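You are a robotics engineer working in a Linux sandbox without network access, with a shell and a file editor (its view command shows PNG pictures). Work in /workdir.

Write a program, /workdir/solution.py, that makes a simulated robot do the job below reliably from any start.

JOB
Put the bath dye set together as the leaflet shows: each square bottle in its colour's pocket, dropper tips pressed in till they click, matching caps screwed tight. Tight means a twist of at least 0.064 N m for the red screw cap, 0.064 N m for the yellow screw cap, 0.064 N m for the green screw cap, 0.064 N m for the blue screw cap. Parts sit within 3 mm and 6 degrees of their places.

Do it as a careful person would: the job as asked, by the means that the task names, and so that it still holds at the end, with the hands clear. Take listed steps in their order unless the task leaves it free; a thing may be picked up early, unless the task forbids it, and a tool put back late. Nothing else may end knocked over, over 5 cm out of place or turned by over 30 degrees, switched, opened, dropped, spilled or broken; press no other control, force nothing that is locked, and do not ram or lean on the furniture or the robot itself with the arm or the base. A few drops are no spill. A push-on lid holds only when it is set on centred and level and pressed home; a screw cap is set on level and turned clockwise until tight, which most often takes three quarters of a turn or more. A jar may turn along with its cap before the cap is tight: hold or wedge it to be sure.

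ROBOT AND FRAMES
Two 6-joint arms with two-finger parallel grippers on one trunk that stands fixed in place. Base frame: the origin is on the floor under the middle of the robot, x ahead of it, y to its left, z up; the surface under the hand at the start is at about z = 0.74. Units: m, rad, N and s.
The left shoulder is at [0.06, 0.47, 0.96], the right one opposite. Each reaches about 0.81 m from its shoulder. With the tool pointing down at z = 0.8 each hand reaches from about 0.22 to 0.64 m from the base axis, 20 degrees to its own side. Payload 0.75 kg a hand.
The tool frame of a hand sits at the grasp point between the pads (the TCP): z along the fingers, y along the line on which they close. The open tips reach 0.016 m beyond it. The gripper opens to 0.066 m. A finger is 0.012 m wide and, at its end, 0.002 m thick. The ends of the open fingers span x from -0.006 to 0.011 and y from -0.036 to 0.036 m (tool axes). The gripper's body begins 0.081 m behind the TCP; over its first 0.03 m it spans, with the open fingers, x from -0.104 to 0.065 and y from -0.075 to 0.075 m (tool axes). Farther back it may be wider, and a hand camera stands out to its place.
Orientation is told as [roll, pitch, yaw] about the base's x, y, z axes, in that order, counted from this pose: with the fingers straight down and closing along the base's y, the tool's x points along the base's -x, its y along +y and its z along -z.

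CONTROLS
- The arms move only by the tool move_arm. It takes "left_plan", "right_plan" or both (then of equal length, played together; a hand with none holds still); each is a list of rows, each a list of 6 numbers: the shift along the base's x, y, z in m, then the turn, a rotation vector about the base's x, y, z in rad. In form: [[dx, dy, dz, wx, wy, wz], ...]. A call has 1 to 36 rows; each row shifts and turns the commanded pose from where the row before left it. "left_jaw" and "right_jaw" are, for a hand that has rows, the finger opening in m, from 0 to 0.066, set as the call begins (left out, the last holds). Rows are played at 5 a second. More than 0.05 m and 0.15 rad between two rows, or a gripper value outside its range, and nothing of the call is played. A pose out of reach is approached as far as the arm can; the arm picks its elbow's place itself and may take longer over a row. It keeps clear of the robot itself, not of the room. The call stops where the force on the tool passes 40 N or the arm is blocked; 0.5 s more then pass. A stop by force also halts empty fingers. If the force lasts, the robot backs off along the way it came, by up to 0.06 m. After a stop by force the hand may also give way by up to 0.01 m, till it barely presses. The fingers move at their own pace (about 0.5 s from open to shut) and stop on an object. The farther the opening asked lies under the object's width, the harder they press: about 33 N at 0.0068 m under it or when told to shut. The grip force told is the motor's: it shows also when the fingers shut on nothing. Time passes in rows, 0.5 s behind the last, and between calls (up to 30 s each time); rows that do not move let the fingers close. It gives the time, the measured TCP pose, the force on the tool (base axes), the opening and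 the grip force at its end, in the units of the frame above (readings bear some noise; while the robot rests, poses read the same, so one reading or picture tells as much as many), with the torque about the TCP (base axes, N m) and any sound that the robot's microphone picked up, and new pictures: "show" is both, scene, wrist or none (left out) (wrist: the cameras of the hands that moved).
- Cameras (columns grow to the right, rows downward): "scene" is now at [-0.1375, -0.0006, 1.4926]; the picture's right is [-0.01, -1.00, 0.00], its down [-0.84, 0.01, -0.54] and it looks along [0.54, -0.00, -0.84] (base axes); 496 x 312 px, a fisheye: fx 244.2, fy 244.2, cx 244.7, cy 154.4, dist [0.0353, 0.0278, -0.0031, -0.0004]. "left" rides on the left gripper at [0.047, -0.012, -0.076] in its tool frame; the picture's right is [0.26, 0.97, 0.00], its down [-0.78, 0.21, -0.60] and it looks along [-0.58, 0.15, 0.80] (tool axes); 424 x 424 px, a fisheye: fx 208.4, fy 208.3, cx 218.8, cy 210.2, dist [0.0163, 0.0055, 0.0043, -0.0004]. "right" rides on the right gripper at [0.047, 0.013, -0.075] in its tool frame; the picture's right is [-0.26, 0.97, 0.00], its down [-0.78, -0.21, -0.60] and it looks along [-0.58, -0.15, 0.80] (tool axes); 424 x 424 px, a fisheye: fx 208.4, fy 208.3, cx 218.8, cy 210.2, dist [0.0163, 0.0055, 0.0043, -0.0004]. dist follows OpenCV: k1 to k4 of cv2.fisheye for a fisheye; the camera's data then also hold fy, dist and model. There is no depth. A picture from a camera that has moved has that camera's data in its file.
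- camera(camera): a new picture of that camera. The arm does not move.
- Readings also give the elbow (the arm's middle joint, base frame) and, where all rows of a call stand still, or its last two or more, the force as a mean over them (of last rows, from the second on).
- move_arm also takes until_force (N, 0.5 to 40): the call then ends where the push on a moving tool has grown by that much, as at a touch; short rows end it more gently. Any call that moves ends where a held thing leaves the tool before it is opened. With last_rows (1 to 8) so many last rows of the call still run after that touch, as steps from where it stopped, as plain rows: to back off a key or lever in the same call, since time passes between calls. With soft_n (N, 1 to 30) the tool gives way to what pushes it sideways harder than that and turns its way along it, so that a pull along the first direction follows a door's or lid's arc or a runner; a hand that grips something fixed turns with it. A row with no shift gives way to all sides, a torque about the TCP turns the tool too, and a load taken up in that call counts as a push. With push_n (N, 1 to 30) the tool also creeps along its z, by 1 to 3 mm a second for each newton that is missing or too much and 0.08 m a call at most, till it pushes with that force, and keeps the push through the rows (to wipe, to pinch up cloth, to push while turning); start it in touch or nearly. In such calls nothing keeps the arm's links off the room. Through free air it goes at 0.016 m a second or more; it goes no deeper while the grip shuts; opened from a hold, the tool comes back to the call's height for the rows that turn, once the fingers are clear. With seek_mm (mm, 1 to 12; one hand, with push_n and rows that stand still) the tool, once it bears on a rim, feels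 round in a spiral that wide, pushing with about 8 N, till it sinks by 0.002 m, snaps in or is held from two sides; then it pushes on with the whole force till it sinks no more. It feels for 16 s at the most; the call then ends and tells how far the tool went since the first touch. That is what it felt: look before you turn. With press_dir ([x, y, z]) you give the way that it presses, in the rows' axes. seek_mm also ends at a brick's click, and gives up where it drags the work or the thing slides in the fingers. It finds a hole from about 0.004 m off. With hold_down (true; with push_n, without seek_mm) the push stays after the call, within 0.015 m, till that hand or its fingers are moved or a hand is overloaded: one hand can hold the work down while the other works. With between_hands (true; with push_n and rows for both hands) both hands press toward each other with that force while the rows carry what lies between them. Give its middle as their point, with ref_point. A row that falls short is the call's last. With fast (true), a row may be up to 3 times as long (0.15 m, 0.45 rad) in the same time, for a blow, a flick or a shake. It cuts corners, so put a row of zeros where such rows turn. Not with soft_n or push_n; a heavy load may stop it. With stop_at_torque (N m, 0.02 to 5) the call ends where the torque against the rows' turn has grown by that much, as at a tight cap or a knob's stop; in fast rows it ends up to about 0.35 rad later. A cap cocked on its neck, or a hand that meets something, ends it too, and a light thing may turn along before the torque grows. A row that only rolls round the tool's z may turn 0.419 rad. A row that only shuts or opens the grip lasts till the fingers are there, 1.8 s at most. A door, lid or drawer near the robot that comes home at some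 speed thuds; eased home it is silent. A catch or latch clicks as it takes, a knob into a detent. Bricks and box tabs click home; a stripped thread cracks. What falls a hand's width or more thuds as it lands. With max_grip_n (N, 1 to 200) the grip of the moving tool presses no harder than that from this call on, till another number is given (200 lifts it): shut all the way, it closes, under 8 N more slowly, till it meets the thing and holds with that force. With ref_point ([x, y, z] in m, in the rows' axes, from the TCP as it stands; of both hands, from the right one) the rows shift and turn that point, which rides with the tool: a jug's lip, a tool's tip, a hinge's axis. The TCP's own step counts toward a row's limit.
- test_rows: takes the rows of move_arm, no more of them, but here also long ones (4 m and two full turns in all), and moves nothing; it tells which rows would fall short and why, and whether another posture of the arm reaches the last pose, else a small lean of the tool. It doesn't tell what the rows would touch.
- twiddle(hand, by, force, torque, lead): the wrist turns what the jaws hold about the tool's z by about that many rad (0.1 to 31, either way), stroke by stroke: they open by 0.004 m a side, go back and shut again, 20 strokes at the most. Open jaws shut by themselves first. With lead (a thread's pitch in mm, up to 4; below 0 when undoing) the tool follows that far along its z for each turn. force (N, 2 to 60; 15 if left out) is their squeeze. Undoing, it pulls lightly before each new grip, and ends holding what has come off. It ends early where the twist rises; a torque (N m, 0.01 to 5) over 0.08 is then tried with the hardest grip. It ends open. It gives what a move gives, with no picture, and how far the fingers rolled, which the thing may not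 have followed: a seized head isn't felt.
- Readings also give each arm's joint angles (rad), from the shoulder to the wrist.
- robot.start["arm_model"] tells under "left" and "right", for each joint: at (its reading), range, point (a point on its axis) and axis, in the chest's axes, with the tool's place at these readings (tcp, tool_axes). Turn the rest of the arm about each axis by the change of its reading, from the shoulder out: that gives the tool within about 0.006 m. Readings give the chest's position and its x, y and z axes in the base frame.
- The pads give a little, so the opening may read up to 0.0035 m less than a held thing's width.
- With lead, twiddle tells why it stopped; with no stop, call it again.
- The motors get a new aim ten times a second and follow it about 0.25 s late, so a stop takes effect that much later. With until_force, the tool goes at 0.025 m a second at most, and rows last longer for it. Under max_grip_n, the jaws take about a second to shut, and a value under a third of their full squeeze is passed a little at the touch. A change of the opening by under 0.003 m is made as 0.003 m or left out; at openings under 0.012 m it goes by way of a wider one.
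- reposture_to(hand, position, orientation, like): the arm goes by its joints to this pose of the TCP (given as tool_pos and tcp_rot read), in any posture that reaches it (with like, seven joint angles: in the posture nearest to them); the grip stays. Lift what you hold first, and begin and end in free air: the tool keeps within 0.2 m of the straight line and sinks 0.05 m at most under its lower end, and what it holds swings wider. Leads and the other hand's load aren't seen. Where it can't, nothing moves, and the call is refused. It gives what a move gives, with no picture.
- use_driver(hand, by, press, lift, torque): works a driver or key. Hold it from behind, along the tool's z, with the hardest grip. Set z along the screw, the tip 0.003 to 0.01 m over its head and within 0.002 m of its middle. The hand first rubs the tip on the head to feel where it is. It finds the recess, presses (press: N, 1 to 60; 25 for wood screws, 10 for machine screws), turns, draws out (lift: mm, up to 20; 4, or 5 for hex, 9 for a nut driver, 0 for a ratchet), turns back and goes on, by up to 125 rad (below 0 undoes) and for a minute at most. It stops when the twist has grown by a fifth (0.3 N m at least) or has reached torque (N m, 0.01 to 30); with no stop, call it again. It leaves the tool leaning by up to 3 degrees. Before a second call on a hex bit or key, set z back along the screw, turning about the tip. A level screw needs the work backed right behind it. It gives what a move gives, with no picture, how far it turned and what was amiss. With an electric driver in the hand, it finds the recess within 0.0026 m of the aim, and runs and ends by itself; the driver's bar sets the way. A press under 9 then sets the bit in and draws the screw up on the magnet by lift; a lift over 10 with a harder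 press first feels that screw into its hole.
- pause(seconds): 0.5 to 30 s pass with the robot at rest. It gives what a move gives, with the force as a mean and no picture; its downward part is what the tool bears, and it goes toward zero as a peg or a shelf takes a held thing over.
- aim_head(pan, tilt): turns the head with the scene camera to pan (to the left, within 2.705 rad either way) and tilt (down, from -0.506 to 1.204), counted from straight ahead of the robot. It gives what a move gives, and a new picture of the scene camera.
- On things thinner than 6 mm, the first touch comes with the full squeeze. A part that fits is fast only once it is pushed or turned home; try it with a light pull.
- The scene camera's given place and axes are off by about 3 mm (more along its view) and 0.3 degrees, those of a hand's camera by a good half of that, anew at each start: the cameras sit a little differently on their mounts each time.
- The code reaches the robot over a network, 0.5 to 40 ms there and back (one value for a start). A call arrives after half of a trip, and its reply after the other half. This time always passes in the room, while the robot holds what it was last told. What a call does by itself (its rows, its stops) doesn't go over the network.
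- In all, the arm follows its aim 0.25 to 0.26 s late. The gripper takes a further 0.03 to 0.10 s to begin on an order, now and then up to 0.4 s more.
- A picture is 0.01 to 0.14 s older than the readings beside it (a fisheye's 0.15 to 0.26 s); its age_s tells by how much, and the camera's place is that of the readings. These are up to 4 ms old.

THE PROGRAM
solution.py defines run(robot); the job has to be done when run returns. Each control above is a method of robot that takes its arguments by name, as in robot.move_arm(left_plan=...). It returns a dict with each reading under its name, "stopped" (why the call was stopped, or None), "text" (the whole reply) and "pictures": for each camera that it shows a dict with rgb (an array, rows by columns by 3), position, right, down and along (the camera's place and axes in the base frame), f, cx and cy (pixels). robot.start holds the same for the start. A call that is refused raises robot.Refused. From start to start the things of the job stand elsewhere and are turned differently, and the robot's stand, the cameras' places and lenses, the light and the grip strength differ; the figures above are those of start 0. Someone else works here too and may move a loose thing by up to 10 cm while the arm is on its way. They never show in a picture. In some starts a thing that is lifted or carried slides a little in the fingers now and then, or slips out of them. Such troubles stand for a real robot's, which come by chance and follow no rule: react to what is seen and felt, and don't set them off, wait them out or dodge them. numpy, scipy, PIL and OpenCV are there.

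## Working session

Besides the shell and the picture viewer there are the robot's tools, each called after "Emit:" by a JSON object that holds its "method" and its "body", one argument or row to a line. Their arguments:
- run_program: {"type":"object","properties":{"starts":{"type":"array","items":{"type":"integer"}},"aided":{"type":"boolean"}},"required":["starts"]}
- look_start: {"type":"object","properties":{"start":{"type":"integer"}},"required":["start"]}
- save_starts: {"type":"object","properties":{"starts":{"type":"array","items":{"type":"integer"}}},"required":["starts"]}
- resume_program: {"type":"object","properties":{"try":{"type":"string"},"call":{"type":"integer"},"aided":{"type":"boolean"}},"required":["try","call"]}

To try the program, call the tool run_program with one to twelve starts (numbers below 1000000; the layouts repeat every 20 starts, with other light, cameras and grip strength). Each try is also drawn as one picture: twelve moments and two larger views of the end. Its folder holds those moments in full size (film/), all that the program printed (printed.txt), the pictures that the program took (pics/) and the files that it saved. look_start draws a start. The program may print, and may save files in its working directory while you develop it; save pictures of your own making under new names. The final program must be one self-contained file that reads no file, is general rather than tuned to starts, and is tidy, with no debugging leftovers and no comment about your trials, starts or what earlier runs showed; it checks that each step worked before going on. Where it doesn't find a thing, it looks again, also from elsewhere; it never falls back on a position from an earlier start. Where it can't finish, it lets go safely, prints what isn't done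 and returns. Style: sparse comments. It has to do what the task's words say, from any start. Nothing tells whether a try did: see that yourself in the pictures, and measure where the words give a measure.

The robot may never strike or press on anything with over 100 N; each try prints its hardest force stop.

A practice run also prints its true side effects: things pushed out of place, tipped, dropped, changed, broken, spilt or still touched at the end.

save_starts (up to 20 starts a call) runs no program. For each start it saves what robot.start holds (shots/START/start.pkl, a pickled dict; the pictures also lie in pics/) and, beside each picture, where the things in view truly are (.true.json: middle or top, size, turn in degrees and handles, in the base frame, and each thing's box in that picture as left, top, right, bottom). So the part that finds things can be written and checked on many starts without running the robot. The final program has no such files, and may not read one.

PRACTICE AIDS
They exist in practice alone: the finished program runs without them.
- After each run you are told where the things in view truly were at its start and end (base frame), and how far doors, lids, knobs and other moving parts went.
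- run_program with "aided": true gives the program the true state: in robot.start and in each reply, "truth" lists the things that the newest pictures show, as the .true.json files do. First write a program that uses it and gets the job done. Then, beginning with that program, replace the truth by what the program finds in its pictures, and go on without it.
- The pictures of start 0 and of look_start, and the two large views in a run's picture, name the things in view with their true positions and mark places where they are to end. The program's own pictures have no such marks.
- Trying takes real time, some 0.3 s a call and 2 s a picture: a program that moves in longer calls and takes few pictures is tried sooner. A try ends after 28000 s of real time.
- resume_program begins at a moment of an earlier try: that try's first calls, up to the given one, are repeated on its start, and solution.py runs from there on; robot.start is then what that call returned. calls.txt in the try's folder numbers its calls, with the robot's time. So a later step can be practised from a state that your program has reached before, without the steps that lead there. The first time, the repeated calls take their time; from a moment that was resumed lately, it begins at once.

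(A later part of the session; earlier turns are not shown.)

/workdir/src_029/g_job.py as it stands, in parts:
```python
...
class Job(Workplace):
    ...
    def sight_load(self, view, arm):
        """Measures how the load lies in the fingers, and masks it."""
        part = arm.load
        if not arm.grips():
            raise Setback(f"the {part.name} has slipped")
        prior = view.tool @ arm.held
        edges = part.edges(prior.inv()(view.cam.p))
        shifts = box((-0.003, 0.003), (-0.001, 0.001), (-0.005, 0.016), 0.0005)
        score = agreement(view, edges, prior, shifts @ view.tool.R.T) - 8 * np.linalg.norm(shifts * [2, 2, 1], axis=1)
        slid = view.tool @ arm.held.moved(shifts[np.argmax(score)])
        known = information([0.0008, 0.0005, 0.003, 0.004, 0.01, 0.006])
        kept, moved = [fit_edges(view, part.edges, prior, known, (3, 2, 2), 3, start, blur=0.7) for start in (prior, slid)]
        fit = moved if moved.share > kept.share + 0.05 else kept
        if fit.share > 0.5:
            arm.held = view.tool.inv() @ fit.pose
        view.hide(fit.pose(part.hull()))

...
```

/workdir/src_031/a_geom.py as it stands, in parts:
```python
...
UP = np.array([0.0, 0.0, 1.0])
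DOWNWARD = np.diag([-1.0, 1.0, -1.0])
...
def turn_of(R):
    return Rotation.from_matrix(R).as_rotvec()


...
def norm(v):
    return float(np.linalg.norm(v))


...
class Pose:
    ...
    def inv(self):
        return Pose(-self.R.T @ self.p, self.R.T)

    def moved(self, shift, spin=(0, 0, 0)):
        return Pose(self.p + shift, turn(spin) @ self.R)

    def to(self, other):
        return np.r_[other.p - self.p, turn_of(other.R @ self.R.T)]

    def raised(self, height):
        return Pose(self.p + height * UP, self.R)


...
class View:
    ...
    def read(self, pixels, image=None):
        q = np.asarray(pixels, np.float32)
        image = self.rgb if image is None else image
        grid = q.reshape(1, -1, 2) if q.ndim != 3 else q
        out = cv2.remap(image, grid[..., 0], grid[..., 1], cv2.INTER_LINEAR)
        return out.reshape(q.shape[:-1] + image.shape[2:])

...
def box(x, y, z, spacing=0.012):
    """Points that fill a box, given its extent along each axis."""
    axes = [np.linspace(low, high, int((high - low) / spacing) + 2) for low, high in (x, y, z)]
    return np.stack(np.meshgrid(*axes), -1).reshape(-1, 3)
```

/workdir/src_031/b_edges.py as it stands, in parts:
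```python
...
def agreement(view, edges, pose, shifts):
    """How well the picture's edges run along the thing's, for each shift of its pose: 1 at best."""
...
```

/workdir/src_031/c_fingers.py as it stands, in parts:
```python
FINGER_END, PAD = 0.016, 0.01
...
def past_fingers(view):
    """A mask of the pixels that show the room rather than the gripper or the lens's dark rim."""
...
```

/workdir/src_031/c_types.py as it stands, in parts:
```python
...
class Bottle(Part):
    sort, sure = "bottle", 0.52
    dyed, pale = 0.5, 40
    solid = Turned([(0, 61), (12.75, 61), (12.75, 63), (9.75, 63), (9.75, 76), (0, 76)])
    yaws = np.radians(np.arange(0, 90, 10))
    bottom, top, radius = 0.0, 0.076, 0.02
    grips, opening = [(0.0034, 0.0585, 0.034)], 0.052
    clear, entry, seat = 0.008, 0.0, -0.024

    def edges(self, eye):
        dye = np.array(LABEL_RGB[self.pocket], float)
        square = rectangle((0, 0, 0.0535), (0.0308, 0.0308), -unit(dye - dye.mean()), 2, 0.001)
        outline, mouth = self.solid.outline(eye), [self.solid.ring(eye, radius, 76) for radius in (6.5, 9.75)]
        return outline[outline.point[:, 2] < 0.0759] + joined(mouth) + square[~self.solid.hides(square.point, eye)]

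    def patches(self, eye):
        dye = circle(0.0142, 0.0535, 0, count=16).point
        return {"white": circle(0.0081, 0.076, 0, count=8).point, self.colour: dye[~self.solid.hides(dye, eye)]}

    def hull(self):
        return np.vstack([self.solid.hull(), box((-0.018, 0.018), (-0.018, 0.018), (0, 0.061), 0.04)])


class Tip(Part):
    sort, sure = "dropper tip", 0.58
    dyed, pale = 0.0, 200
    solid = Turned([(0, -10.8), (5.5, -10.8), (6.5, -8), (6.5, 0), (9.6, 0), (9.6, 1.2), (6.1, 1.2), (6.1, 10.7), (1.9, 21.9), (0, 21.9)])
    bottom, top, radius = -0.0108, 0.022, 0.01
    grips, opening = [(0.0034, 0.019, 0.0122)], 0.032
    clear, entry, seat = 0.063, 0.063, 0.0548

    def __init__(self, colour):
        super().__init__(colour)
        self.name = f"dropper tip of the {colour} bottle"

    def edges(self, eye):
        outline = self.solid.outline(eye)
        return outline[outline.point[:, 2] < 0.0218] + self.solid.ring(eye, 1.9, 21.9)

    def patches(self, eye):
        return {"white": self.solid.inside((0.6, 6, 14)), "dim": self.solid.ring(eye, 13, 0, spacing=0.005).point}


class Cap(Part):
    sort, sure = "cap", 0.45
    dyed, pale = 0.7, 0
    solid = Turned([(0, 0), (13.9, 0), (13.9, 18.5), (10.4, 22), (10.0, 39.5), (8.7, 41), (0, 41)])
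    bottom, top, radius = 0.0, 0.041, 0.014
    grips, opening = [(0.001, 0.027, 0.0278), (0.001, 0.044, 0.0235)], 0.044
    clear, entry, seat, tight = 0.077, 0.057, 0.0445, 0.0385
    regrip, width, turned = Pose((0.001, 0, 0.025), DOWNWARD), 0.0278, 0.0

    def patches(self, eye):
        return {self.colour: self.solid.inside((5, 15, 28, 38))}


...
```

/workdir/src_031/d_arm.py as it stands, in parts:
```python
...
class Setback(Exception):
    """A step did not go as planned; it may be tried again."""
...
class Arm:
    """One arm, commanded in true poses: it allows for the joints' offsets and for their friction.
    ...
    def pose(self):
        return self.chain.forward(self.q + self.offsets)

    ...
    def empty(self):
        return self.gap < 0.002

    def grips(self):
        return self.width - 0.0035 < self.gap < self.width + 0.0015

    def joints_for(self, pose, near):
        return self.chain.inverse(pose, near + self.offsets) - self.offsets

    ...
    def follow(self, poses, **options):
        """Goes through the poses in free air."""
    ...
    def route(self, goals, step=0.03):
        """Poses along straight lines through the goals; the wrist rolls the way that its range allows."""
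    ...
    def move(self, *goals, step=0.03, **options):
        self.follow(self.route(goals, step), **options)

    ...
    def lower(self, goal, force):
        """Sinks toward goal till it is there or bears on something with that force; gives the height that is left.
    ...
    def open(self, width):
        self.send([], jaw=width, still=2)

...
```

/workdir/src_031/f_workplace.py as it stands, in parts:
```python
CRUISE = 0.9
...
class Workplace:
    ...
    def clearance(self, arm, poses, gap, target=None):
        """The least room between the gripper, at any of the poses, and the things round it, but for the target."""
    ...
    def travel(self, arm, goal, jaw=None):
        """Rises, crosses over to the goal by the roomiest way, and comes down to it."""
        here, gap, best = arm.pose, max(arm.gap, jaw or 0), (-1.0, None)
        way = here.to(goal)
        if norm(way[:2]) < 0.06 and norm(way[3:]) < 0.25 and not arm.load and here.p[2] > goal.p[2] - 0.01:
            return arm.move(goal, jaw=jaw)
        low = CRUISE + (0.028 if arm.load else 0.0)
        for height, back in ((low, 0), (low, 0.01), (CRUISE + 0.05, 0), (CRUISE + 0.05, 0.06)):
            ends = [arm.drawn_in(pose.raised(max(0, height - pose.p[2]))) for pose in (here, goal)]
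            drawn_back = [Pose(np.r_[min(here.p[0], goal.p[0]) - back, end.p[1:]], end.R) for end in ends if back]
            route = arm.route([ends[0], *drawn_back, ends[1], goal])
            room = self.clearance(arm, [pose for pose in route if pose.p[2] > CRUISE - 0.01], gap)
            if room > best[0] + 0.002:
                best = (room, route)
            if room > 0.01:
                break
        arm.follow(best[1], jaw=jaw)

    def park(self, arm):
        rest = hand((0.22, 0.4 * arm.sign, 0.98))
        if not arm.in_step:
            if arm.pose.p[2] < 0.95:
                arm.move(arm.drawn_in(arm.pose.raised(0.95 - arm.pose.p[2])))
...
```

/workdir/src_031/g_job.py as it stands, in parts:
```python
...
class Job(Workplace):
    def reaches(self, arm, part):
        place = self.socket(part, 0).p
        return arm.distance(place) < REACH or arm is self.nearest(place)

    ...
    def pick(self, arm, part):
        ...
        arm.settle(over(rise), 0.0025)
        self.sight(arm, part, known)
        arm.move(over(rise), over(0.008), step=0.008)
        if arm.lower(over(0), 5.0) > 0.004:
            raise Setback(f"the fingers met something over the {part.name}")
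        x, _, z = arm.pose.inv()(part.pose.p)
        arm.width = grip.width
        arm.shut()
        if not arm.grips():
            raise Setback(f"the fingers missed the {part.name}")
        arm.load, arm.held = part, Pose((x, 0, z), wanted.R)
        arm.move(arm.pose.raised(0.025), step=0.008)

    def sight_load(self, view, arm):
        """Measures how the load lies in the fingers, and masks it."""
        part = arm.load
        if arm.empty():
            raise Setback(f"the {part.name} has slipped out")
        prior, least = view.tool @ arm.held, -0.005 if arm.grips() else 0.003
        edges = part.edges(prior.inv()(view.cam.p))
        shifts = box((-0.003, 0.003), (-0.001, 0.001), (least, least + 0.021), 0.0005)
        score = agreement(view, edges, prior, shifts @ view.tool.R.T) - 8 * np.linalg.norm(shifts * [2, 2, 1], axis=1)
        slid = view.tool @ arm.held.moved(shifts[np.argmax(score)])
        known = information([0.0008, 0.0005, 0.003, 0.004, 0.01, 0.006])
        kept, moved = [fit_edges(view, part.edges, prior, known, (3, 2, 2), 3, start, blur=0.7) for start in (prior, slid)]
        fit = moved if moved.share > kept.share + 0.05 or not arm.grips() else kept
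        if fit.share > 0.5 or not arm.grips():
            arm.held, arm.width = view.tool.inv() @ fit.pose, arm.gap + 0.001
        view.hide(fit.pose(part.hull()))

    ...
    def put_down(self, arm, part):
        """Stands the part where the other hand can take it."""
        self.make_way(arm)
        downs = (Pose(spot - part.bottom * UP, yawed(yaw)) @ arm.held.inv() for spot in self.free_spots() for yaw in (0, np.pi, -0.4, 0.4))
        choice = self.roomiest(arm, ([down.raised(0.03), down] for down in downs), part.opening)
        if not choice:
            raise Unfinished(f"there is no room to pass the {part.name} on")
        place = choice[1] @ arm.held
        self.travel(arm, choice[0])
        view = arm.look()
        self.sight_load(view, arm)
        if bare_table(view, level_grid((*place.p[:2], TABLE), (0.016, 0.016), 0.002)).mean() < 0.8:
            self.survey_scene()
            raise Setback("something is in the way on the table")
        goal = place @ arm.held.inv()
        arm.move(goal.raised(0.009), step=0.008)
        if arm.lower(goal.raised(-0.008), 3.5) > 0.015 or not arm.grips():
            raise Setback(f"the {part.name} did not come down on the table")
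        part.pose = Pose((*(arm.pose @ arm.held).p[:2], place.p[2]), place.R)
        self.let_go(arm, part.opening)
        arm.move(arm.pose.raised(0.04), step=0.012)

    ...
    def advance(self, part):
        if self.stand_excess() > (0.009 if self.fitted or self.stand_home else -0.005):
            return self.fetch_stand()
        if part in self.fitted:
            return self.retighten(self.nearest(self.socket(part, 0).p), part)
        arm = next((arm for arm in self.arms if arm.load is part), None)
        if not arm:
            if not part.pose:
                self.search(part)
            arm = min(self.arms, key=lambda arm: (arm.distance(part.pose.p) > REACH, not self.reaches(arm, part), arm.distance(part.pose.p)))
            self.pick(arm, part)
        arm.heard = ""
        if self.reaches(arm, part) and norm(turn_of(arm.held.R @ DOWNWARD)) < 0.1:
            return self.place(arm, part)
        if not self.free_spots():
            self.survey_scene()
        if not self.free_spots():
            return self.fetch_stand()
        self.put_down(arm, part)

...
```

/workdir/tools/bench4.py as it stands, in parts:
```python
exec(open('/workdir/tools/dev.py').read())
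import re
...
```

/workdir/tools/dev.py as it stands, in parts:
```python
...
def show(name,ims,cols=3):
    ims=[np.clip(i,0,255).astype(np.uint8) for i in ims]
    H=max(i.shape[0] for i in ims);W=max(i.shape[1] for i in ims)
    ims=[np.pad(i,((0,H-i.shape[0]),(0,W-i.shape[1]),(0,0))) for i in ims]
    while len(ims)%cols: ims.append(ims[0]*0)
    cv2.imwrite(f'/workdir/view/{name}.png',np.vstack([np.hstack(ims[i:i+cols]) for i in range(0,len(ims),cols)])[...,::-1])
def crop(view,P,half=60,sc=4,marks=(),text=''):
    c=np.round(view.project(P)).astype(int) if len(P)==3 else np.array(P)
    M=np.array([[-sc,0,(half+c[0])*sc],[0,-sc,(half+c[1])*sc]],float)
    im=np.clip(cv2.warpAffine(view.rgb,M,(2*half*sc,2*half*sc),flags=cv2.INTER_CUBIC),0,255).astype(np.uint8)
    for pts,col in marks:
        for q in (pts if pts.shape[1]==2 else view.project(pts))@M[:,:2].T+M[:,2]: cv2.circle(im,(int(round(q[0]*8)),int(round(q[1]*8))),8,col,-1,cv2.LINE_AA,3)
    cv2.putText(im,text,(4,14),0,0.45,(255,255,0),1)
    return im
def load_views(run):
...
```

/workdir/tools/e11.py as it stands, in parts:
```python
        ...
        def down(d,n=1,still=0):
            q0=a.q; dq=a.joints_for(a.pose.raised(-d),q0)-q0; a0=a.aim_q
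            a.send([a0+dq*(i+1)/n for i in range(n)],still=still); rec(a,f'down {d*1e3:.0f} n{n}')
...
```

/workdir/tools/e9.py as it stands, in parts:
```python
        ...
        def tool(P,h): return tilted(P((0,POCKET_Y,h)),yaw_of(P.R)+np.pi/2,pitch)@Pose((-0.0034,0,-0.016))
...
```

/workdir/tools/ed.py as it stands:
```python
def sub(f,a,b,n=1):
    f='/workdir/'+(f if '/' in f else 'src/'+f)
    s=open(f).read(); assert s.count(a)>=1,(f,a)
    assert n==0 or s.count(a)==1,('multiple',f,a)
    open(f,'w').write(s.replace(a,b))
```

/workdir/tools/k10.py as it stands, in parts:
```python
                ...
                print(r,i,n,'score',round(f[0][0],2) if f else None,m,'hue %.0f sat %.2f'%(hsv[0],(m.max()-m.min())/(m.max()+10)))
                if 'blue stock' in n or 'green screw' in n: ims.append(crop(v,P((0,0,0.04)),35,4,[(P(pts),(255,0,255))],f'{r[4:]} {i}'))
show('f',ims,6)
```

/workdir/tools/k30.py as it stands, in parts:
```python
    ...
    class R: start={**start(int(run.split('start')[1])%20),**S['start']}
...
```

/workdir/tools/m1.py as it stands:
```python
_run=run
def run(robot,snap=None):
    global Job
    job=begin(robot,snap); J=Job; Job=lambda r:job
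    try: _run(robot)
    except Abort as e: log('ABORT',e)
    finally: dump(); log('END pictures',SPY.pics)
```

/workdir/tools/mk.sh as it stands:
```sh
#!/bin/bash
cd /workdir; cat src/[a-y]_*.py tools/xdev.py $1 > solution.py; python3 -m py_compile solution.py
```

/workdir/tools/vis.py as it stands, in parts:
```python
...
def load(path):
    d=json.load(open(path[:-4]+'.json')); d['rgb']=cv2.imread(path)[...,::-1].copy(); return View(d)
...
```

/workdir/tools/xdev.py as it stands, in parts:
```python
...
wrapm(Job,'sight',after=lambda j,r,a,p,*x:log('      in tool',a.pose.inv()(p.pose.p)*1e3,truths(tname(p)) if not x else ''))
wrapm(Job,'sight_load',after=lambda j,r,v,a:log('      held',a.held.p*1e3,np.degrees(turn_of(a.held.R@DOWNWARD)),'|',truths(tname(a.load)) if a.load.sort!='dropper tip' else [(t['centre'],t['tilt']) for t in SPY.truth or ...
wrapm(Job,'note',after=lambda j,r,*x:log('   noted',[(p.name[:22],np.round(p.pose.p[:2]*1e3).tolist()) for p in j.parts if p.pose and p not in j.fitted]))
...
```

```bash
cd /workdir && grep -n -B22 -A14 "Trying" runs/032_start14/printed.txt | cut -c1-250; echo; grep -n -B8 -A12 "Trying" runs/032_start17/printed.txt | cut -c1-250
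```

```text
275-[243 311.7]       step foot err [0.14 0.43 9.95] [ 0.19  0.03 -0.25] F [0.2, -0.7, 0.8] q-aim [-1.03  2.9   7.94 -3.78  0.4   5.01]
276-[244 312.4]       step foot err [0.33 0.62 9.54] [0.21 0.03 0.1 ] F [0.3, 1.0, 5.7] q-aim [-1.3  -1.56  6.88  1.28 -1.11 -1.88]
277-[244 312.4]    lowered left 9.5 right p [284.29   0.08 770.69] err [0.34 0.52 9.54] [0.21 0.03 0.1 ] F [0.3, 1.0, 5.7] Mz -0.02 gap 11.5 g 33.3
278-[246 314.2]    open right p [284.74   0.85 772.75] F [1.1, 2.9, -0.3] Mz 0.02 gap 32.4 g 0.0
279-[247 315.8] SNAP dropper tip of the red bottle
280-[247 315.8] == pick left dropper tip of the red bottle [280.33   0.58 750.8 ] yaw 0.0
281-[249 321.3]    open left p [216.25 402.71 985.19] F [-0.5, 0.1, -0.3] Mz -0.01 gap 32.4 g 0.0
282-[253 326.8]       scan dropper tip red 0.018 [(0.63, [283.0, 3.0])]
283-[253 326.8]    v36 fit sight 38/80 at [282.72   2.41 752.47] moved [ 0.12 -0.44  1.67] [-0.09  0.03 -0.  ]
284-[253 326.8]       in tool [46.14  0.63 65.85] dropper tip [0.383, -0.122, 0.764] y-92 t0; dropper tip [0.381, -0.178, 0.764] y-92 t0; dropper tip [0.38, -0.234, 0.764] y-92 t0; dropper tip [0.279, 0.003, 0.756] y88 t0
285-[255 329.5]    settled left p [285.79   2.24 798.96] err [-0.33 -0.16  0.49] [-0.1  -0.25 -0.3 ] F [2.7, -5.9, -2.4] Mz 0.0 gap 32.4 g 0.1
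286-[257 330.5]       scan dropper tip red 0.005 [(0.8, [281.0, 3.0])]
287-[257 330.5]    v37 fit sight 56/100 at [282.16   3.13 752.07] moved [-0.56  0.72 -0.4 ] [-0.08 -0.19 -0.  ]
288-[257 330.5]       in tool [ 2.59  1.49 47.15] 
289-[258 332.0]       start foot err [ 0.57 -0.55 13.26] sag [-0.37 28.45 -4.76 -4.65 10.64  0.02] play [ 2.67 18.99  5.39  2.88  3.79  2.3 ]
290-[259 332.7]       step foot err [-0.65 -0.63 12.4 ] [-0.48  0.29  0.21] F [0.9, 0.2, 2.1] q-aim [-1.86  4.34 -4.42  1.37  5.32  0.07]
291-[260 333.4]       step foot err [-0.24  0.06  8.81] [-0.35  0.19 -0.16] F [0.4, -0.1, 1.4] q-aim [-2.14  4.42 -2.3   0.05 11.45 -1.56]
292-[261 334.1]       step foot err [-0.58 -1.01  5.79] [-0.59  0.2  -0.17] F [0.1, 0.7, 2.5] q-aim [-1.41  4.29 -1.96  1.43 10.8  -6.07]
293-[262 334.9]       step foot err [ 0.23 -0.94  3.  ] [-0.59  0.09 -0.06] F [0.7, 0.5, 1.5] q-aim [-2.17  3.94 -2.03  1.57 10.35 -5.84]
294-[263 335.6]       step foot err [-0.17 -0.23 -1.6 ] [-0.37  0.1  -0.08] F [-0.1, 2.0, 1.6] q-aim [-1.44  6.53 -1.01 -2.44  9.19 -2.67]
295-[263 335.6]    lowered left -1.6 left p [285.41   2.96 769.47] err [-0.16 -0.17 -1.6 ] [-0.37  0.1  -0.08] F [-0.1, 2.0, 1.6] Mz -0.01 gap 32.4 g 0.1
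296-[264 337.1]    shut left p [285.01   3.16 768.36] F [-1.7, 4.0, 1.4] Mz 0.0 gap 17.8 g 33.2
297:Trying again: the fingers missed the dropper tip of the red bottle.
298-[266 338.9]    open left p [285.39   2.57 768.55] F [0.5, -0.4, -0.7] Mz 0.03 gap 29.8 g 0.0
299-[267 341.5] SNAP dropper tip of the red bottle
300-[267 341.5] == pick left dropper tip of the red bottle [282.16   3.13 752.07] yaw -0.0
301-[271 343.9]       scan dropper tip red 0.018 [(0.62, [283.0, 2.0])]
302-[271 343.9]    v38 fit sight 57/90 at [282.64   2.11 754.97] moved [-0.32 -0.22  2.9 ] [0.05 0.06 0.  ]
303-[271 343.9]       in tool [47.06  0.03 71.1 ] dropper tip [0.383, -0.122, 0.764] y-92 t0; dropper tip [0.381, -0.178, 0.764] y-92 t0; dropper tip [0.38, -0.234, 0.764] y-92 t0; dropper tip [0.28, 0.003, 0.756] y74 t0
304-[272 345.5]    settled left p [286.88   3.48 797.22] err [ 0.84  1.37 -3.75] [-0.05  0.15  0.04] F [3.3, -7.8, -3.1] Mz 0.03 gap 32.9 g 0.0
305-[274 346.6]       scan dropper tip red 0.005 [(0.79, [281.0, 2.0])]
306-[274 346.6]    v39 fit sight 59/100 at [281.9    2.32 753.54] moved [-0.74  0.21 -1.42] [ 0.02 -0.07 -0.  ]
307-[274 346.6]       in tool [ 4.69 -1.8  44.39] 
308-[275 348.0]       start foot err [-0.24 -0.91 11.1 ] sag [-1.15 21.78  3.39 -1.78  5.8   0.91] play [ 2.68 19.12  5.38  2.89  3.77  2.29]
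309-[276 348.7]       step foot err [0.22 0.51 9.43] [ 0.21 -0.45 -0.15] F [-1.5, 3.2, 1.5] q-aim [-0.83  1.31  6.87 -2.08 -1.7   0.3 ]
310-[277 349.5]       step foot err [-0.13  0.78  5.51] [ 0.55 -0.1   0.08] F [-2.2, 4.6, 2.1] q-aim [-1.64  6.71 -0.3  -3.54 20.38 -1.42]
311-[278 350.2]       step foot err [-0.66  0.15  3.5 ] [ 0.43 -0.04  0.07] F [-0.8, 2.9, 1.2] q-aim [-0.93  4.76 -0.18 -3.73 13.13  4.65]

525-[441 570.6]       bear 17 right p [406.57 -26.99 848.13] err [ 0.12  0.   -0.88] [-0.35  0.04  0.05] F [-6.8, -6.2, 16.1] Mz -0.02 gap 11.6 g 31.7 q5 -2.27 lag 0.9 strain -0.005
526-[443 572.5]    open right p [407.67 -25.77 851.44] F [-3.7, -4.2, -1.4] Mz -0.02 gap 27.4 g 0.1
527-[444 574.1] SNAP dropper tip of the blue bottle
528-[444 574.1] == pick right dropper tip of the blue bottle [ 343.72 -206.14  754.8 ] yaw 0.0
529-[448 578.3]       scan dropper tip blue 0.018 [(0.3, [326.0, -190.0])]
530-[448 578.3]       scan dropper tip blue 0.14 [(0.34, [359.0, -183.0]), (0.33, [419.0, -170.0]), (0.3, [326.0, -190.0])]
531-[448 578.3]       scan cap green 0.14 [(0.66, [353.0, -208.0])]
532-[448 578.3]    noted [('red cap', [359.0, -272.0]), ('yellow cap', [376.0, -391.0]), ('green cap', [353.0, -208.0]), ('blue cap', [366.0, -331.0])]
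533:Trying again: the dropper tip of the blue bottle is not where it was.
534-[450 581.2]    open right p [ 302.32 -198.64  828.72] F [-2.2, -1.7, -0.7] Mz 0.01 gap 44.6 g 0.0
535-[451 583.0] SNAP dropper tip of the blue bottle
536-[454 590.3]       scan dropper tip blue 0.18 [(0.71, [424.0, -263.0])]
537-[454 590.3]    noted [('dropper tip of the blu', [424.0, -263.0]), ('red cap', [359.0, -272.0]), ('yellow cap', [376.0, -391.0]), ('green cap', [353.0, -208.0]), ('blue cap', [366.0, -331.0])]
538-[454 590.3] == pick right dropper tip of the blue bottle [ 423.72 -263.1   754.8 ] yaw 0.0
539-[455 592.1]    open right p [ 375.13 -206.51  918.77] F [-2.9, -1.5, -0.3] Mz 0.01 gap 32.0 g 0.1
540-[458 599.9]       scan dropper tip blue 0.018 [(0.75, [423.0, -262.0])]
541-[458 599.9]    v61 fit sight 91/112 at [ 422.83 -262.09  757.53] moved [-0.09 -0.58  2.73] [-0.05 -0.   -0.  ]
542-[458 599.9]       in tool [46.54 -2.6  67.72] dropper tip [0.405, -0.026, 0.834] y-79 t0; dropper tip [0.419, -0.26, 0.764] y-82 t0; dropper tip [0.404, 0.035, 0.834] y101 t0; dropper tip [0.402, 0.098, 0.834] y102 t0
543-[459 601.6]    settled right p [ 417.74 -262.3   801.01] err [-1.69 -0.21 -2.51] [ 0.22  0.28 -0.37] F [-4.6, -2.0, 0.8] Mz 0.01 gap 32.0 g 0.0
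544-[461 602.7]       scan dropper tip blue 0.005 [(0.79, [422.0, -263.0])]
545-[461 602.7]    v62 fit sight 97/109 at [ 423.01 -262.78  758.44] moved [ 0.18 -0.69  0.92] [ 0.1  -0.07  0.  ]
```

```bash
cd /workdir && python3 - <<'EOF'
exec(open('tools/ed.py').read())
sub('d_arm.py',"""    def joints_for(self""","""    def check_hold(self):
        \"\"\"Makes sure of the load. One that has slid on to its narrower part is reckoned with there from now on.\"\"\"
        if self.empty():
            raise Setback(f"the {self.load.name} has slipped out")
        if not self.grips():
            slide = max(0.002, self.load.waist - self.held.inv()(FINGER_END * UP)[2])
            self.held, self.width = self.held @ Pose(-slide * UP), self.gap + 0.001
            raise Setback(f"the {self.load.name} has slid in the fingers")

    def joints_for(self""")
sub('c_types.py',"bottom, top, radius = 0.0, 0.076, 0.02","bottom, waist, top, radius = 0.0, 0.064, 0.076, 0.02")
sub('c_types.py',"bottom, top, radius = -0.0108, 0.022, 0.01","bottom, waist, top, radius = -0.0108, 0.014, 0.022, 0.01")
sub('c_types.py',"bottom, top, radius = 0.0, 0.041, 0.014","bottom, waist, top, radius = 0.0, 0.022, 0.041, 0.014")
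sub('c_types.py',"(0.0034, 0.019, 0.0122)","(0.0034, 0.0195, 0.0122)")
sub('f_workplace.py',"""            route = arm.route([ends[0], *drawn_back, ends[1], goal])
            room = self.clearance(arm, [pose for pose in route if pose.p[2] > CRUISE - 0.01], gap)
""","""            route = arm.route([ends[0], *drawn_back, ends[1]])
            room = self.clearance(arm, [pose for pose in route if pose.p[2] > CRUISE - 0.01], gap)
""")
sub('f_workplace.py',"""        arm.follow(best[1], jaw=jaw)
""","""        arm.follow(best[1], jaw=jaw)
        if arm.load:
            arm.check_hold()
        if norm(best[1][-1].to(goal)) > 0.001:
            arm.move(goal)
""")
sub('g_job.py',"""        part = arm.load
        if arm.empty():
            raise Setback(f"the {part.name} has slipped out")
        prior, least = view.tool @ arm.held, -0.005 if arm.grips() else 0.003
        edges = part.edges(prior.inv()(view.cam.p))
        shifts = box((-0.003, 0.003), (-0.001, 0.001), (least, least + 0.021), 0.0005)
""","""        arm.check_hold()
        part, prior = arm.load, view.tool @ arm.held
        edges = part.edges(prior.inv()(view.cam.p))
        shifts = box((-0.003, 0.003), (-0.001, 0.001), (-0.005, 0.018), 0.0005)
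""")
sub('g_job.py',"""        fit = moved if moved.share > kept.share + 0.05 or not arm.grips() else kept
        if fit.share > 0.5 or not arm.grips():
            arm.held, arm.width = view.tool.inv() @ fit.pose, arm.gap + 0.001
""","""        fit = moved if moved.share > kept.share + 0.05 else kept
        if fit.share > 0.5 or fit.share > kept.share + 0.15:
            arm.held = view.tool.inv() @ fit.pose
""")
sub('g_job.py',"[down.raised(0.03), down]","[down.raised(0.035), down]")
sub('g_job.py',"""        arm.move(goal.raised(0.009), step=0.008)
        if arm.lower(goal.raised(-0.008), 3.5) > 0.015 or not arm.grips():
            raise Setback(f"the {part.name} did not come down on the table")
""","""        arm.move(goal.raised(0.014), step=0.008)
        arm.lower(goal.raised(-0.008), 3.5)
""")
sub('g_job.py',"""            if not arm.grips():
                raise Setback(f"the {part.name} has slipped")
""","""            arm.check_hold()
""")
sub('g_job.py',"""        if self.reaches(arm, part) and norm(turn_of(arm.held.R @ DOWNWARD)) < 0.1:
""","""        well_held = norm(turn_of(arm.held.R @ DOWNWARD)) < 0.1 and any(abs(arm.width - grip[2]) < 0.003 for grip in part.grips)
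        if well_held and self.reaches(arm, part):
""")
EOF
cat > tools/k51.py <<'EOF'
exec(open('/workdir/tools/dev.py').read())
V,_=load_views('032_start10')
ims=[]
for i in (29,30,32,33):
    v=V[i]; f=[f for f in v.fits][-1]; P=Pose(f[1],f[2]); b=Bottle('blue'); e=b.edges(P.inv()(v.cam.p))
    print(i,v.gap)
    ims.append(crop(v,P(0.06*UP),70,3,[(P(e.point),(0,255,0))],str(i)))
show('f',ims,2)
EOF
python3 tools/k51.py
```

```text
29 0.02
30 0.0192
32 0.0192
33 0.0192
```

View /workdir/view/f.png

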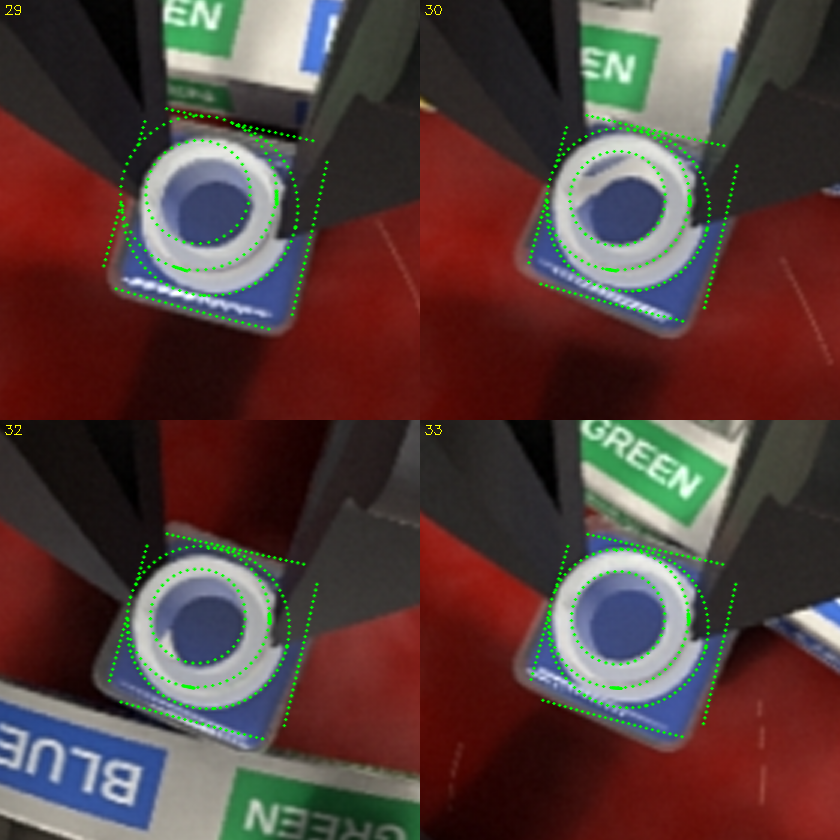

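```bash
cd /workdir && python3 - <<'EOF'
exec(open('tools/ed.py').read())
sub('g_job.py',"""        shifts = box((-0.003, 0.003), (-0.001, 0.001), (-0.005, 0.018), 0.0005)
        score = agreement(view, edges, prior, shifts @ view.tool.R.T) - 8 * np.linalg.norm(shifts * [2, 2, 1], axis=1)
        slid = view.tool @ arm.held.moved(shifts[np.argmax(score)])
""","""        shifts = box((-0.003, 0.003), (-0.001, 0.001), (-0.018, 0.005), 0.0005)
        score = agreement(view, edges, prior, shifts @ prior.R.T) - 8 * np.linalg.norm(shifts * [2, 2, 1], axis=1)
        slid = prior @ Pose(shifts[np.argmax(score)])
""")
EOF
cat > tools/k51.py <<'EOF'
exec(open('/workdir/tools/dev.py').read())
V,_=load_views('032_start10')
class A:
    load=Bottle('blue'); width=0.034
    empty=Arm.empty; grips=Arm.grips; check_hold=Arm.check_hold
a=A(); a.held=V[29].held; a.gap=0.0195; print(a.held.p*1e3)
try: a.check_hold()
except Setback as e: print(e,a.held.p*1e3)
ims=[]
for i in (29,30,32,33):
    v=V[i]; v.free=past_fingers(v); a.look=lambda:v
    Job.sight_load(None,v,a); P=v.tool@a.held; print(a.held.p*1e3,P.p,[t['centre'][2]-0.038 for t in v.truth if 'blue stock' in t['name']])
    e=a.load.edges(P.inv()(v.cam.p))
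    ims.append(crop(v,P(0.06*UP),70,3,[(P(e.point),(0,255,0))],str(i)))
show('f',ims,2)
EOF
python3 tools/k51.py
```

```text
[-8.7   0.   55.95]
the blue bottle has slid in the fingers [-15.58   0.    78.17]
[-13.6    0.11  77.79] [0.25 0.   0.74] [0.741]
[-12.76  -0.03  77.57] [0.26 0.01 0.75] [0.751]
[-12.82  -0.02  78.  ] [0.26 0.   0.75] [0.753]
[-12.92   0.02  78.15] [0.26 0.   0.77] [0.765]
```

View /workdir/view/f.png

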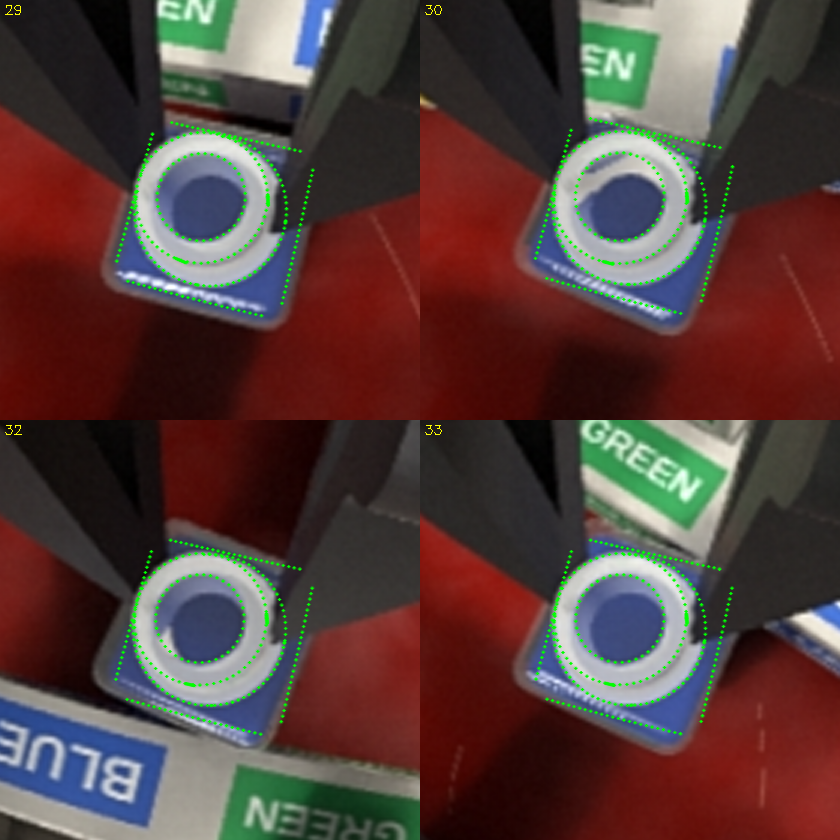

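```bash
cd /workdir && sed -i "s/    log('      held'/    log('      held'/" tools/xdev.py && tools/mk.sh tools/m1.py && rm -rf src_033 && cp -r src src_033 && rm -rf runs/02[0-7]_*/pics runs/02[0-7]_*/views.seq; df -h /workdir | tail -1
```

```text
/dev/vda        252G  8.3G   73G  11% /
```

Emit:
{"method": "run_program", "body": {
  "starts": [101,103,105,107,109,110,111,112,115,116,117,119],
  "aided": true
}}

```text
start 101: the program ran to its end; ended at 1253 s after 936 calls; force stops 0; side effects: none; picture: runs/033_start101/film.png
truly, at the start (base frame, m): dye stand middle [0.435, 0.13, 0.757], turned -90.0 degrees; red stock bottle middle [0.326, 0.353, 0.782], turned -89.0 degrees; yellow stock bottle middle [0.33, 0.485, 0.782], turned -97.0 degrees; green stock bottle middle [0.323, 0.287, 0.782], turned -88.0 degrees; blue stock bottle middle [0.328, 0.419, 0.782], turned -94.0 degrees; dropper tip middle [0.398, -0.091, 0.764], turned -80.0 degrees; red screw cap middle [0.345, -0.156, 0.764], turned -80.0 degrees; dropper tip middle [0.408, -0.146, 0.764], turned -80.0 degrees; yellow screw cap middle [0.367, -0.274, 0.764], turned -80.0 degrees; dropper tip middle [0.418, -0.202, 0.764], turned -80.0 degrees; green screw cap middle [0.335, -0.097, 0.764], turned -80.0 degrees; dropper tip middle [0.428, -0.257, 0.764], turned -80.0 degrees; blue screw cap middle [0.356, -0.215, 0.764], turned -80.0 degrees; cap tray middle [0.378, -0.18, 0.748], turned -80.0 degrees; measuring jug middle [0.565, -0.075, 0.812], turned -90.0 degrees; spare cup middle [0.58, 0.19, 0.763], turned -90.0 degrees
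truly, at the end (base frame, m): dye stand middle [0.433, 0.123, 0.757], turned -92.0 degrees; red stock bottle middle [0.446, 0.215, 0.788], turned -2.0 degrees; yellow stock bottle middle [0.443, 0.153, 0.788], turned -92.0 degrees; green stock bottle middle [0.439, 0.091, 0.788], turned -2.0 degrees; blue stock bottle middle [0.437, 0.029, 0.788], turned 178.0 degrees; red screw cap middle [0.446, 0.215, 0.833], turned 139.0 degrees; yellow screw cap middle [0.443, 0.153, 0.833], turned 98.0 degrees; green screw cap middle [0.439, 0.091, 0.833], turned 99.0 degrees; blue screw cap middle [0.437, 0.029, 0.833], turned -81.0 degrees; bottle tray middle [0.327, 0.386, 0.745], turned -92.0 degrees; dye set leaflet middle [0.515, 0.48, 0.873], turned -90.0 degrees; cap tray middle [0.38, -0.179, 0.748], turned -80.0 degrees; drying tray middle [0.582, -0.325, 0.747], turned -90.0 degrees
truly, parts that move: mould lid turns from 0 (shut) to 172 (open) degrees: -0 at the start, -0 to -0 on the way, -0 at the end
1 gap 27.2 g 10.9
[900 1196.7]       bear 0.0 right p [372.8   12.82 841.05] err [0.75 0.73 4.67] [0.13 0.07 0.39] F [-0.4, -0.2, 2.5] Mz 0.13 gap 26.6 g 11.8 q5 -1.06 lag 0.4 strain 0.068
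[901 1197.6]       bear 0.0 right p [373.01  11.83 838.67] err [ 0.72 -0.34  2.29] [-0.08 -0.09  1.31] F [3.3, 1.3, 3.5] Mz 0.26 gap 27.2 g 14.8 q5 -0.82 lag 15.3 strain 0.222
[903 1199.5]    open right p [372.92  11.14 837.07] F [4.3, 5.7, -0.1] Mz 0.0 gap 40.0 g 0.2
[903 1199.5]    screwed 13.25
[906 1202.4]    v85 fit sight_stand 309/327 at [365.63 104.11 773.24] moved [-0.46 -0.35 -0.25] [-0.31 -0.12 -0.02]
[906 1202.4]       cap rate 0.69 [ 0.4 -1.2  2.6]
[906 1202.4]    v85 fit sight_cap 103/155 at [372.38  10.7  812.7 ] moved [ 0.47 -0.38  1.05] [ 0.11 -0.03  0.  ]
[906 1202.4]    cap height 1.1
[906 1202.4]    tightened blue screw cap [0.373, 0.01, 0.833] y-79 t0
[908 1206.4]    match 0.85 [365. 107. 774.] yaw -90.0
[908 1206.4]    v86 fit find_stand 256/311 at [365.34 104.88 774.12] moved [ 0.34 -2.12  0.12] [-0.03 -0.03  0.23]
[908 1206.4] SNAP return
[908 1206.4] == slide [365.34 104.88 774.  ] yaw -89.8 [[437.52 104.88 774.  ]
 [437.52 129.83 774.  ]]
[912 1216.0]    v87 fit sight_stand 294/295 at [368.29 104.71 774.44] moved [ 2.95 -0.17  0.44] [-0.09 -0.27 -0.41]
[915 1219.6]    v88 fit sight_stand 181/195 at [367.9  105.74 775.09] moved [-0.39  1.02  0.65] [-0.18  0.12 -0.04]
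[918 1222.5]    settled left p [375.92 132.68 827.73] err [ 0.45 -0.7   0.76] [-0.14 -0.18  0.37] F [-1.0, 1.1, -3.1] Mz -0.07 gap 47.0 g 0.0
[920 1225.6]    shut left p [375.42 133.17 806.58] F [-2.0, 0.0, 5.0] Mz 0.02 gap 33.3 g 33.2
[926 1237.6]    dragged left p [452.64 134.59 809.97] err [6.91 2.27 1.79] [-1.12  0.41 -1.83] F [5.4, -14.6, -1.8] Mz -0.16 gap 33.3 g 32.9
[931 1245.4]    dragged left p [444.36 156.42 812.1 ] err [-1.37 -0.85  3.92] [-1.55  0.33 -1.18] F [-4.5, -9.9, 4.7] Mz -0.08 gap 33.3 g 32.8
[933 1247.3]    open left p [445.15 155.65 814.41] F [-2.5, 3.2, 0.5] Mz -0.03 gap 45.1 g 0.1
[936 1253.2]    match 0.85 [434. 125. 774.] yaw -90.0
[936 1253.2]    v89 fit find_stand 258/303 at [433.04 123.5  774.09] moved [-0.96 -1.5   0.09] [ 0.01 -0.01 -1.5 ]
[936 1253.2]    pulled [433.04 123.5  774.  ] yaw -91.5 dye stand [0.433, 0.123, 0.757] y-92 t0; bottle tray [0.327, 0.386, 0.745] y-92 t0; cap tray [0.38, -0.179, 0.748] y-80 t0; drying tray [0.582, -0.325, 0.747] y-90 t0
The set is complete.
[936 1253.2] max rss MB 135 cpu 69.771116296
[936 1253.2] END pictures 91

start 103: the program ran to its end; ended at 1187 s after 919 calls; force stops 1, the hardest at 40 N; side effects: none; picture: runs/033_start103/film.png
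truly, at the start (base frame, m): dye stand middle [0.397, 0.025, 0.757], turned -87.0 degrees; red stock bottle middle [0.305, 0.295, 0.782], turned -86.0 degrees; yellow stock bottle middle [0.303, 0.427, 0.782], turned -94.0 degrees; green stock bottle middle [0.306, 0.229, 0.782], turned -85.0 degrees; blue stock bottle middle [0.304, 0.361, 0.782], turned -91.0 degrees; dropper tip middle [0.41, -0.205, 0.764], turned -86.0 degrees; red screw cap middle [0.352, -0.264, 0.764], turned -86.0 degrees; dropper tip middle [0.415, -0.261, 0.764], turned -86.0 degrees; yellow screw cap middle [0.361, -0.383, 0.764], turned -86.0 degrees; dropper tip middle [0.419, -0.317, 0.764], turned -86.0 degrees; green screw cap middle [0.347, -0.204, 0.764], turned -86.0 degrees; dropper tip middle [0.424, -0.373, 0.764], turned -86.0 degrees; blue screw cap middle [0.357, -0.324, 0.764], turned -86.0 degrees; spare cup middle [0.565, -0.01, 0.763], turned -90.0 degrees; spare cup middle [0.58, 0.09, 0.763], turned -90.0 degrees; cap tray middle [0.382, -0.292, 0.748], turned -86.0 degrees
truly, at the end (base frame, m): dye stand middle [0.376, 0.019, 0.757], turned -86.0 degrees; red stock bottle middle [0.378, 0.112, 0.788], turned -179.0 degrees; yellow stock bottle middle [0.382, 0.05, 0.788], turned -89.0 degrees; green stock bottle middle [0.386, -0.012, 0.788], turned -179.0 degrees; blue stock bottle middle [0.39, -0.074, 0.788], turned -179.0 degrees; red screw cap middle [0.378, 0.112, 0.833], turned 137.0 degrees; yellow screw cap middle [0.382, 0.05, 0.833], turned 137.0 degrees; green screw cap middle [0.386, -0.012, 0.833], turned -83.0 degrees; blue screw cap middle [0.39, -0.074, 0.833], turned -84.0 degrees; bottle tray middle [0.304, 0.328, 0.745], turned -89.0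 degrees; cap tray middle [0.386, -0.29, 0.748], turned -85.0 degrees; dye set leaflet middle [0.515, 0.38, 0.873], turned -90.0 degrees; drying tray middle [0.582, -0.425, 0.747], turned -90.0 degrees
  shut right p [391.15 -75.09 837.5 ] F [0.9, 0.6, 0.2] Mz -0.01 gap 26.6 g 12.4
[898 1160.2]       bear 0.0 right p [390.55 -74.99 837.6 ] err [-1.37 -0.71  0.24] [-0.19  0.46  0.57] F [-1.7, -0.6, 0.8] Mz 0.03 gap 26.6 g 12.7 q5 0.51 lag 0.3 strain 0.017
[899 1161.2]       bear 0.0 right p [390.55 -74.79 837.7 ] err [-1.41 -0.26  0.45] [-0.11  0.48  0.57] F [-1.3, -0.7, 0.2] Mz 0.02 gap 26.6 g 12.4 q5 0.76 lag 0.5 strain 0.013
[900 1162.1]       bear 0.0 right p [390.84 -74.59 837.69] err [-1.09  0.19  0.57] [0.   0.42 0.62] F [-0.6, 2.1, -0.5] Mz 0.03 gap 26.6 g 12.4 q5 1.01 lag 1.9 strain 0.026
[901 1163.2]       bear 0.0 right p [390.84 -74.29 836.99] err [-1.01  0.73 -0.02] [0.1  0.28 0.74] F [2.8, 4.4, 2.6] Mz 0.11 gap 26.6 g 12.9 q5 1.26 lag 2.7 strain 0.071
[902 1164.1]       bear 0.0 right p [390.73 -74.08 836.78] err [-0.98  1.14 -0.2 ] [0.3  0.37 1.03] F [2.9, 3.5, 5.0] Mz 0.12 gap 26.6 g 12.3 q5 1.50 lag 10.1 strain 0.121
[904 1165.8]    open right p [391.02 -73.28 836.36] F [4.0, 6.1, 0.2] Mz 0.03 gap 39.6 g 0.0
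[905 1168.6]       bear 0 right p [391.84 -76.49 837.  ] err [ 0.03 -2.45  0.03] [-0.19  0.4  -0.69] F [-3.5, -3.7, -1.7] Mz -0.04 gap 39.6 g 0.1 q5 0.26 lag -17.9 strain -0.128
[906 1169.8]    settled right p [392.15 -73.69 837.68] err [0.38 0.29 0.7 ] [ 0.29 -0.18  0.27] F [-4.7, -6.7, 0.6] Mz -0.02 gap 39.6 g 0.1
[908 1173.0]    shut right p [391.75 -73.79 837.88] F [-0.4, -1.6, -0.2] Mz 0.01 gap 27.4 g 10.9
[909 1174.5]       bear 0.0 right p [390.95 -74.09 838.19] err [-0.93  0.11  1.22] [0.02 0.25 0.4 ] F [-1.5, -2.0, -0.6] Mz 0.1 gap 26.6 g 11.9 q5 0.42 lag -0.6 strain 0.046
[910 1175.5]       bear 0.0 right p [390.85 -73.99 838.29] err [-1.1   0.45  1.31] [0.13 0.26 1.43] F [0.1, -0.4, -0.4] Mz 0.17 gap 27.4 g 14.9 q5 0.65 lag 17.8 strain 0.192
[912 1177.3]    open right p [391.14 -74.19 838.48] F [0.3, 0.5, -1.2] Mz -0.01 gap 40.3 g 0.0
[912 1177.3]    screwed 13.25
[915 1180.1]    v87 fit sight_stand 323/327 at [377.19  17.31 773.76] moved [-0.35 -1.1  -0.26] [-0.33 -0.09 -0.07]
[915 1180.1]       cap rate 0.83 [ 1.2  1.2 -1. ]
[915 1180.1]    v87 fit sight_cap 122/156 at [390.38 -74.87 813.46] moved [-0.05  0.56  1.19] [-0.34 -0.32 -0.  ]
[915 1180.1]    cap height 1.2
[915 1180.1]    tightened blue screw cap [0.39, -0.074, 0.833] y-84 t0
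[917 1182.2]    open right p [390.49 -75.64 890.37] F [2.5, 0.6, 0.0] Mz 0.02 gap 52.2 g 0.1
The set is complete.
[919 1186.5] max rss MB 146 cpu 60.772526698
[919 1186.5] END pictures 89

start 105: the program ran to its end; ended at 1239 s after 915 calls; force stops 0; side effects: none; picture: runs/033_start105/film.png
truly, at the start (base frame, m): dye stand middle [0.467, 0.019, 0.757], turned -93.0 degrees; red stock bottle middle [0.382, 0.3, 0.782], turned -87.0 degrees; yellow stock bottle middle [0.383, 0.432, 0.782], turned -95.0 degrees; green stock bottle middle [0.382, 0.234, 0.782], turned -86.0 degrees; blue stock bottle middle [0.382, 0.366, 0.782], turned -92.0 degrees; dropper tip middle [0.419, -0.193, 0.764], turned -90.0 degrees; red screw cap middle [0.357, -0.248, 0.764], turned -90.0 degrees; dropper tip middle [0.42, -0.249, 0.764], turned -90.0 degrees; yellow screw cap middle [0.358, -0.368, 0.764], turned -90.0 degrees; dropper tip middle [0.42, -0.305, 0.764], turned -90.0 degrees; green screw cap middle [0.356, -0.188, 0.764], turned -90.0 degrees; dropper tip middle [0.421, -0.361, 0.764], turned -90.0 degrees; blue screw cap middle [0.357, -0.308, 0.764], turned -90.0 degrees; cap tray middle [0.385, -0.277, 0.748], turned -90.0 degrees; measuring jug middle [0.615, -0.175, 0.812], turned -90.0 degrees; bottle tray middle [0.382, 0.333, 0.745], turned -90.0 degrees
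truly, at the end (base frame, m): dye stand middle [0.466, 0.013, 0.757], turned -96.0 degrees; red stock bottle middle [0.482, 0.104, 0.788], turned -6.0 degrees; yellow stock bottle middle [0.477, 0.043, 0.788], turned -94.0 degrees; green stock bottle middle [0.47, -0.019, 0.788], turned -6.0 degrees; blue stock bottle middle [0.464, -0.08, 0.788], turned -6.0 degrees; red screw cap middle [0.482, 0.104, 0.833], turned 102.0 degrees; yellow screw cap middle [0.477, 0.043, 0.833], turned 86.0 degrees; green screw cap middle [0.47, -0.019, 0.833], turned -95.0 degrees; blue screw cap middle [0.464, -0.08, 0.833], turned -76.0 degrees; bottle tray middle [0.383, 0.333, 0.745], turned -90.0 degrees; cap tray middle [0.386, -0.277, 0.748], turned -90.0 degrees; dye set leaflet middle [0.565, 0.38, 0.873], turned -90.0 degrees
0.41 -85.85 837.64] F [0.0, 0.7, 0.1] Mz -0.01 gap 27.0 g 13.0
[878 1180.4]       bear 0.0 right p [400.92 -85.66 837.85] err [0.09 0.83 0.78] [ 0.07 -0.19  0.96] F [0.4, -0.2, -0.2] Mz 0.05 gap 27.4 g 12.8 q5 0.21 lag 8.2 strain 0.074
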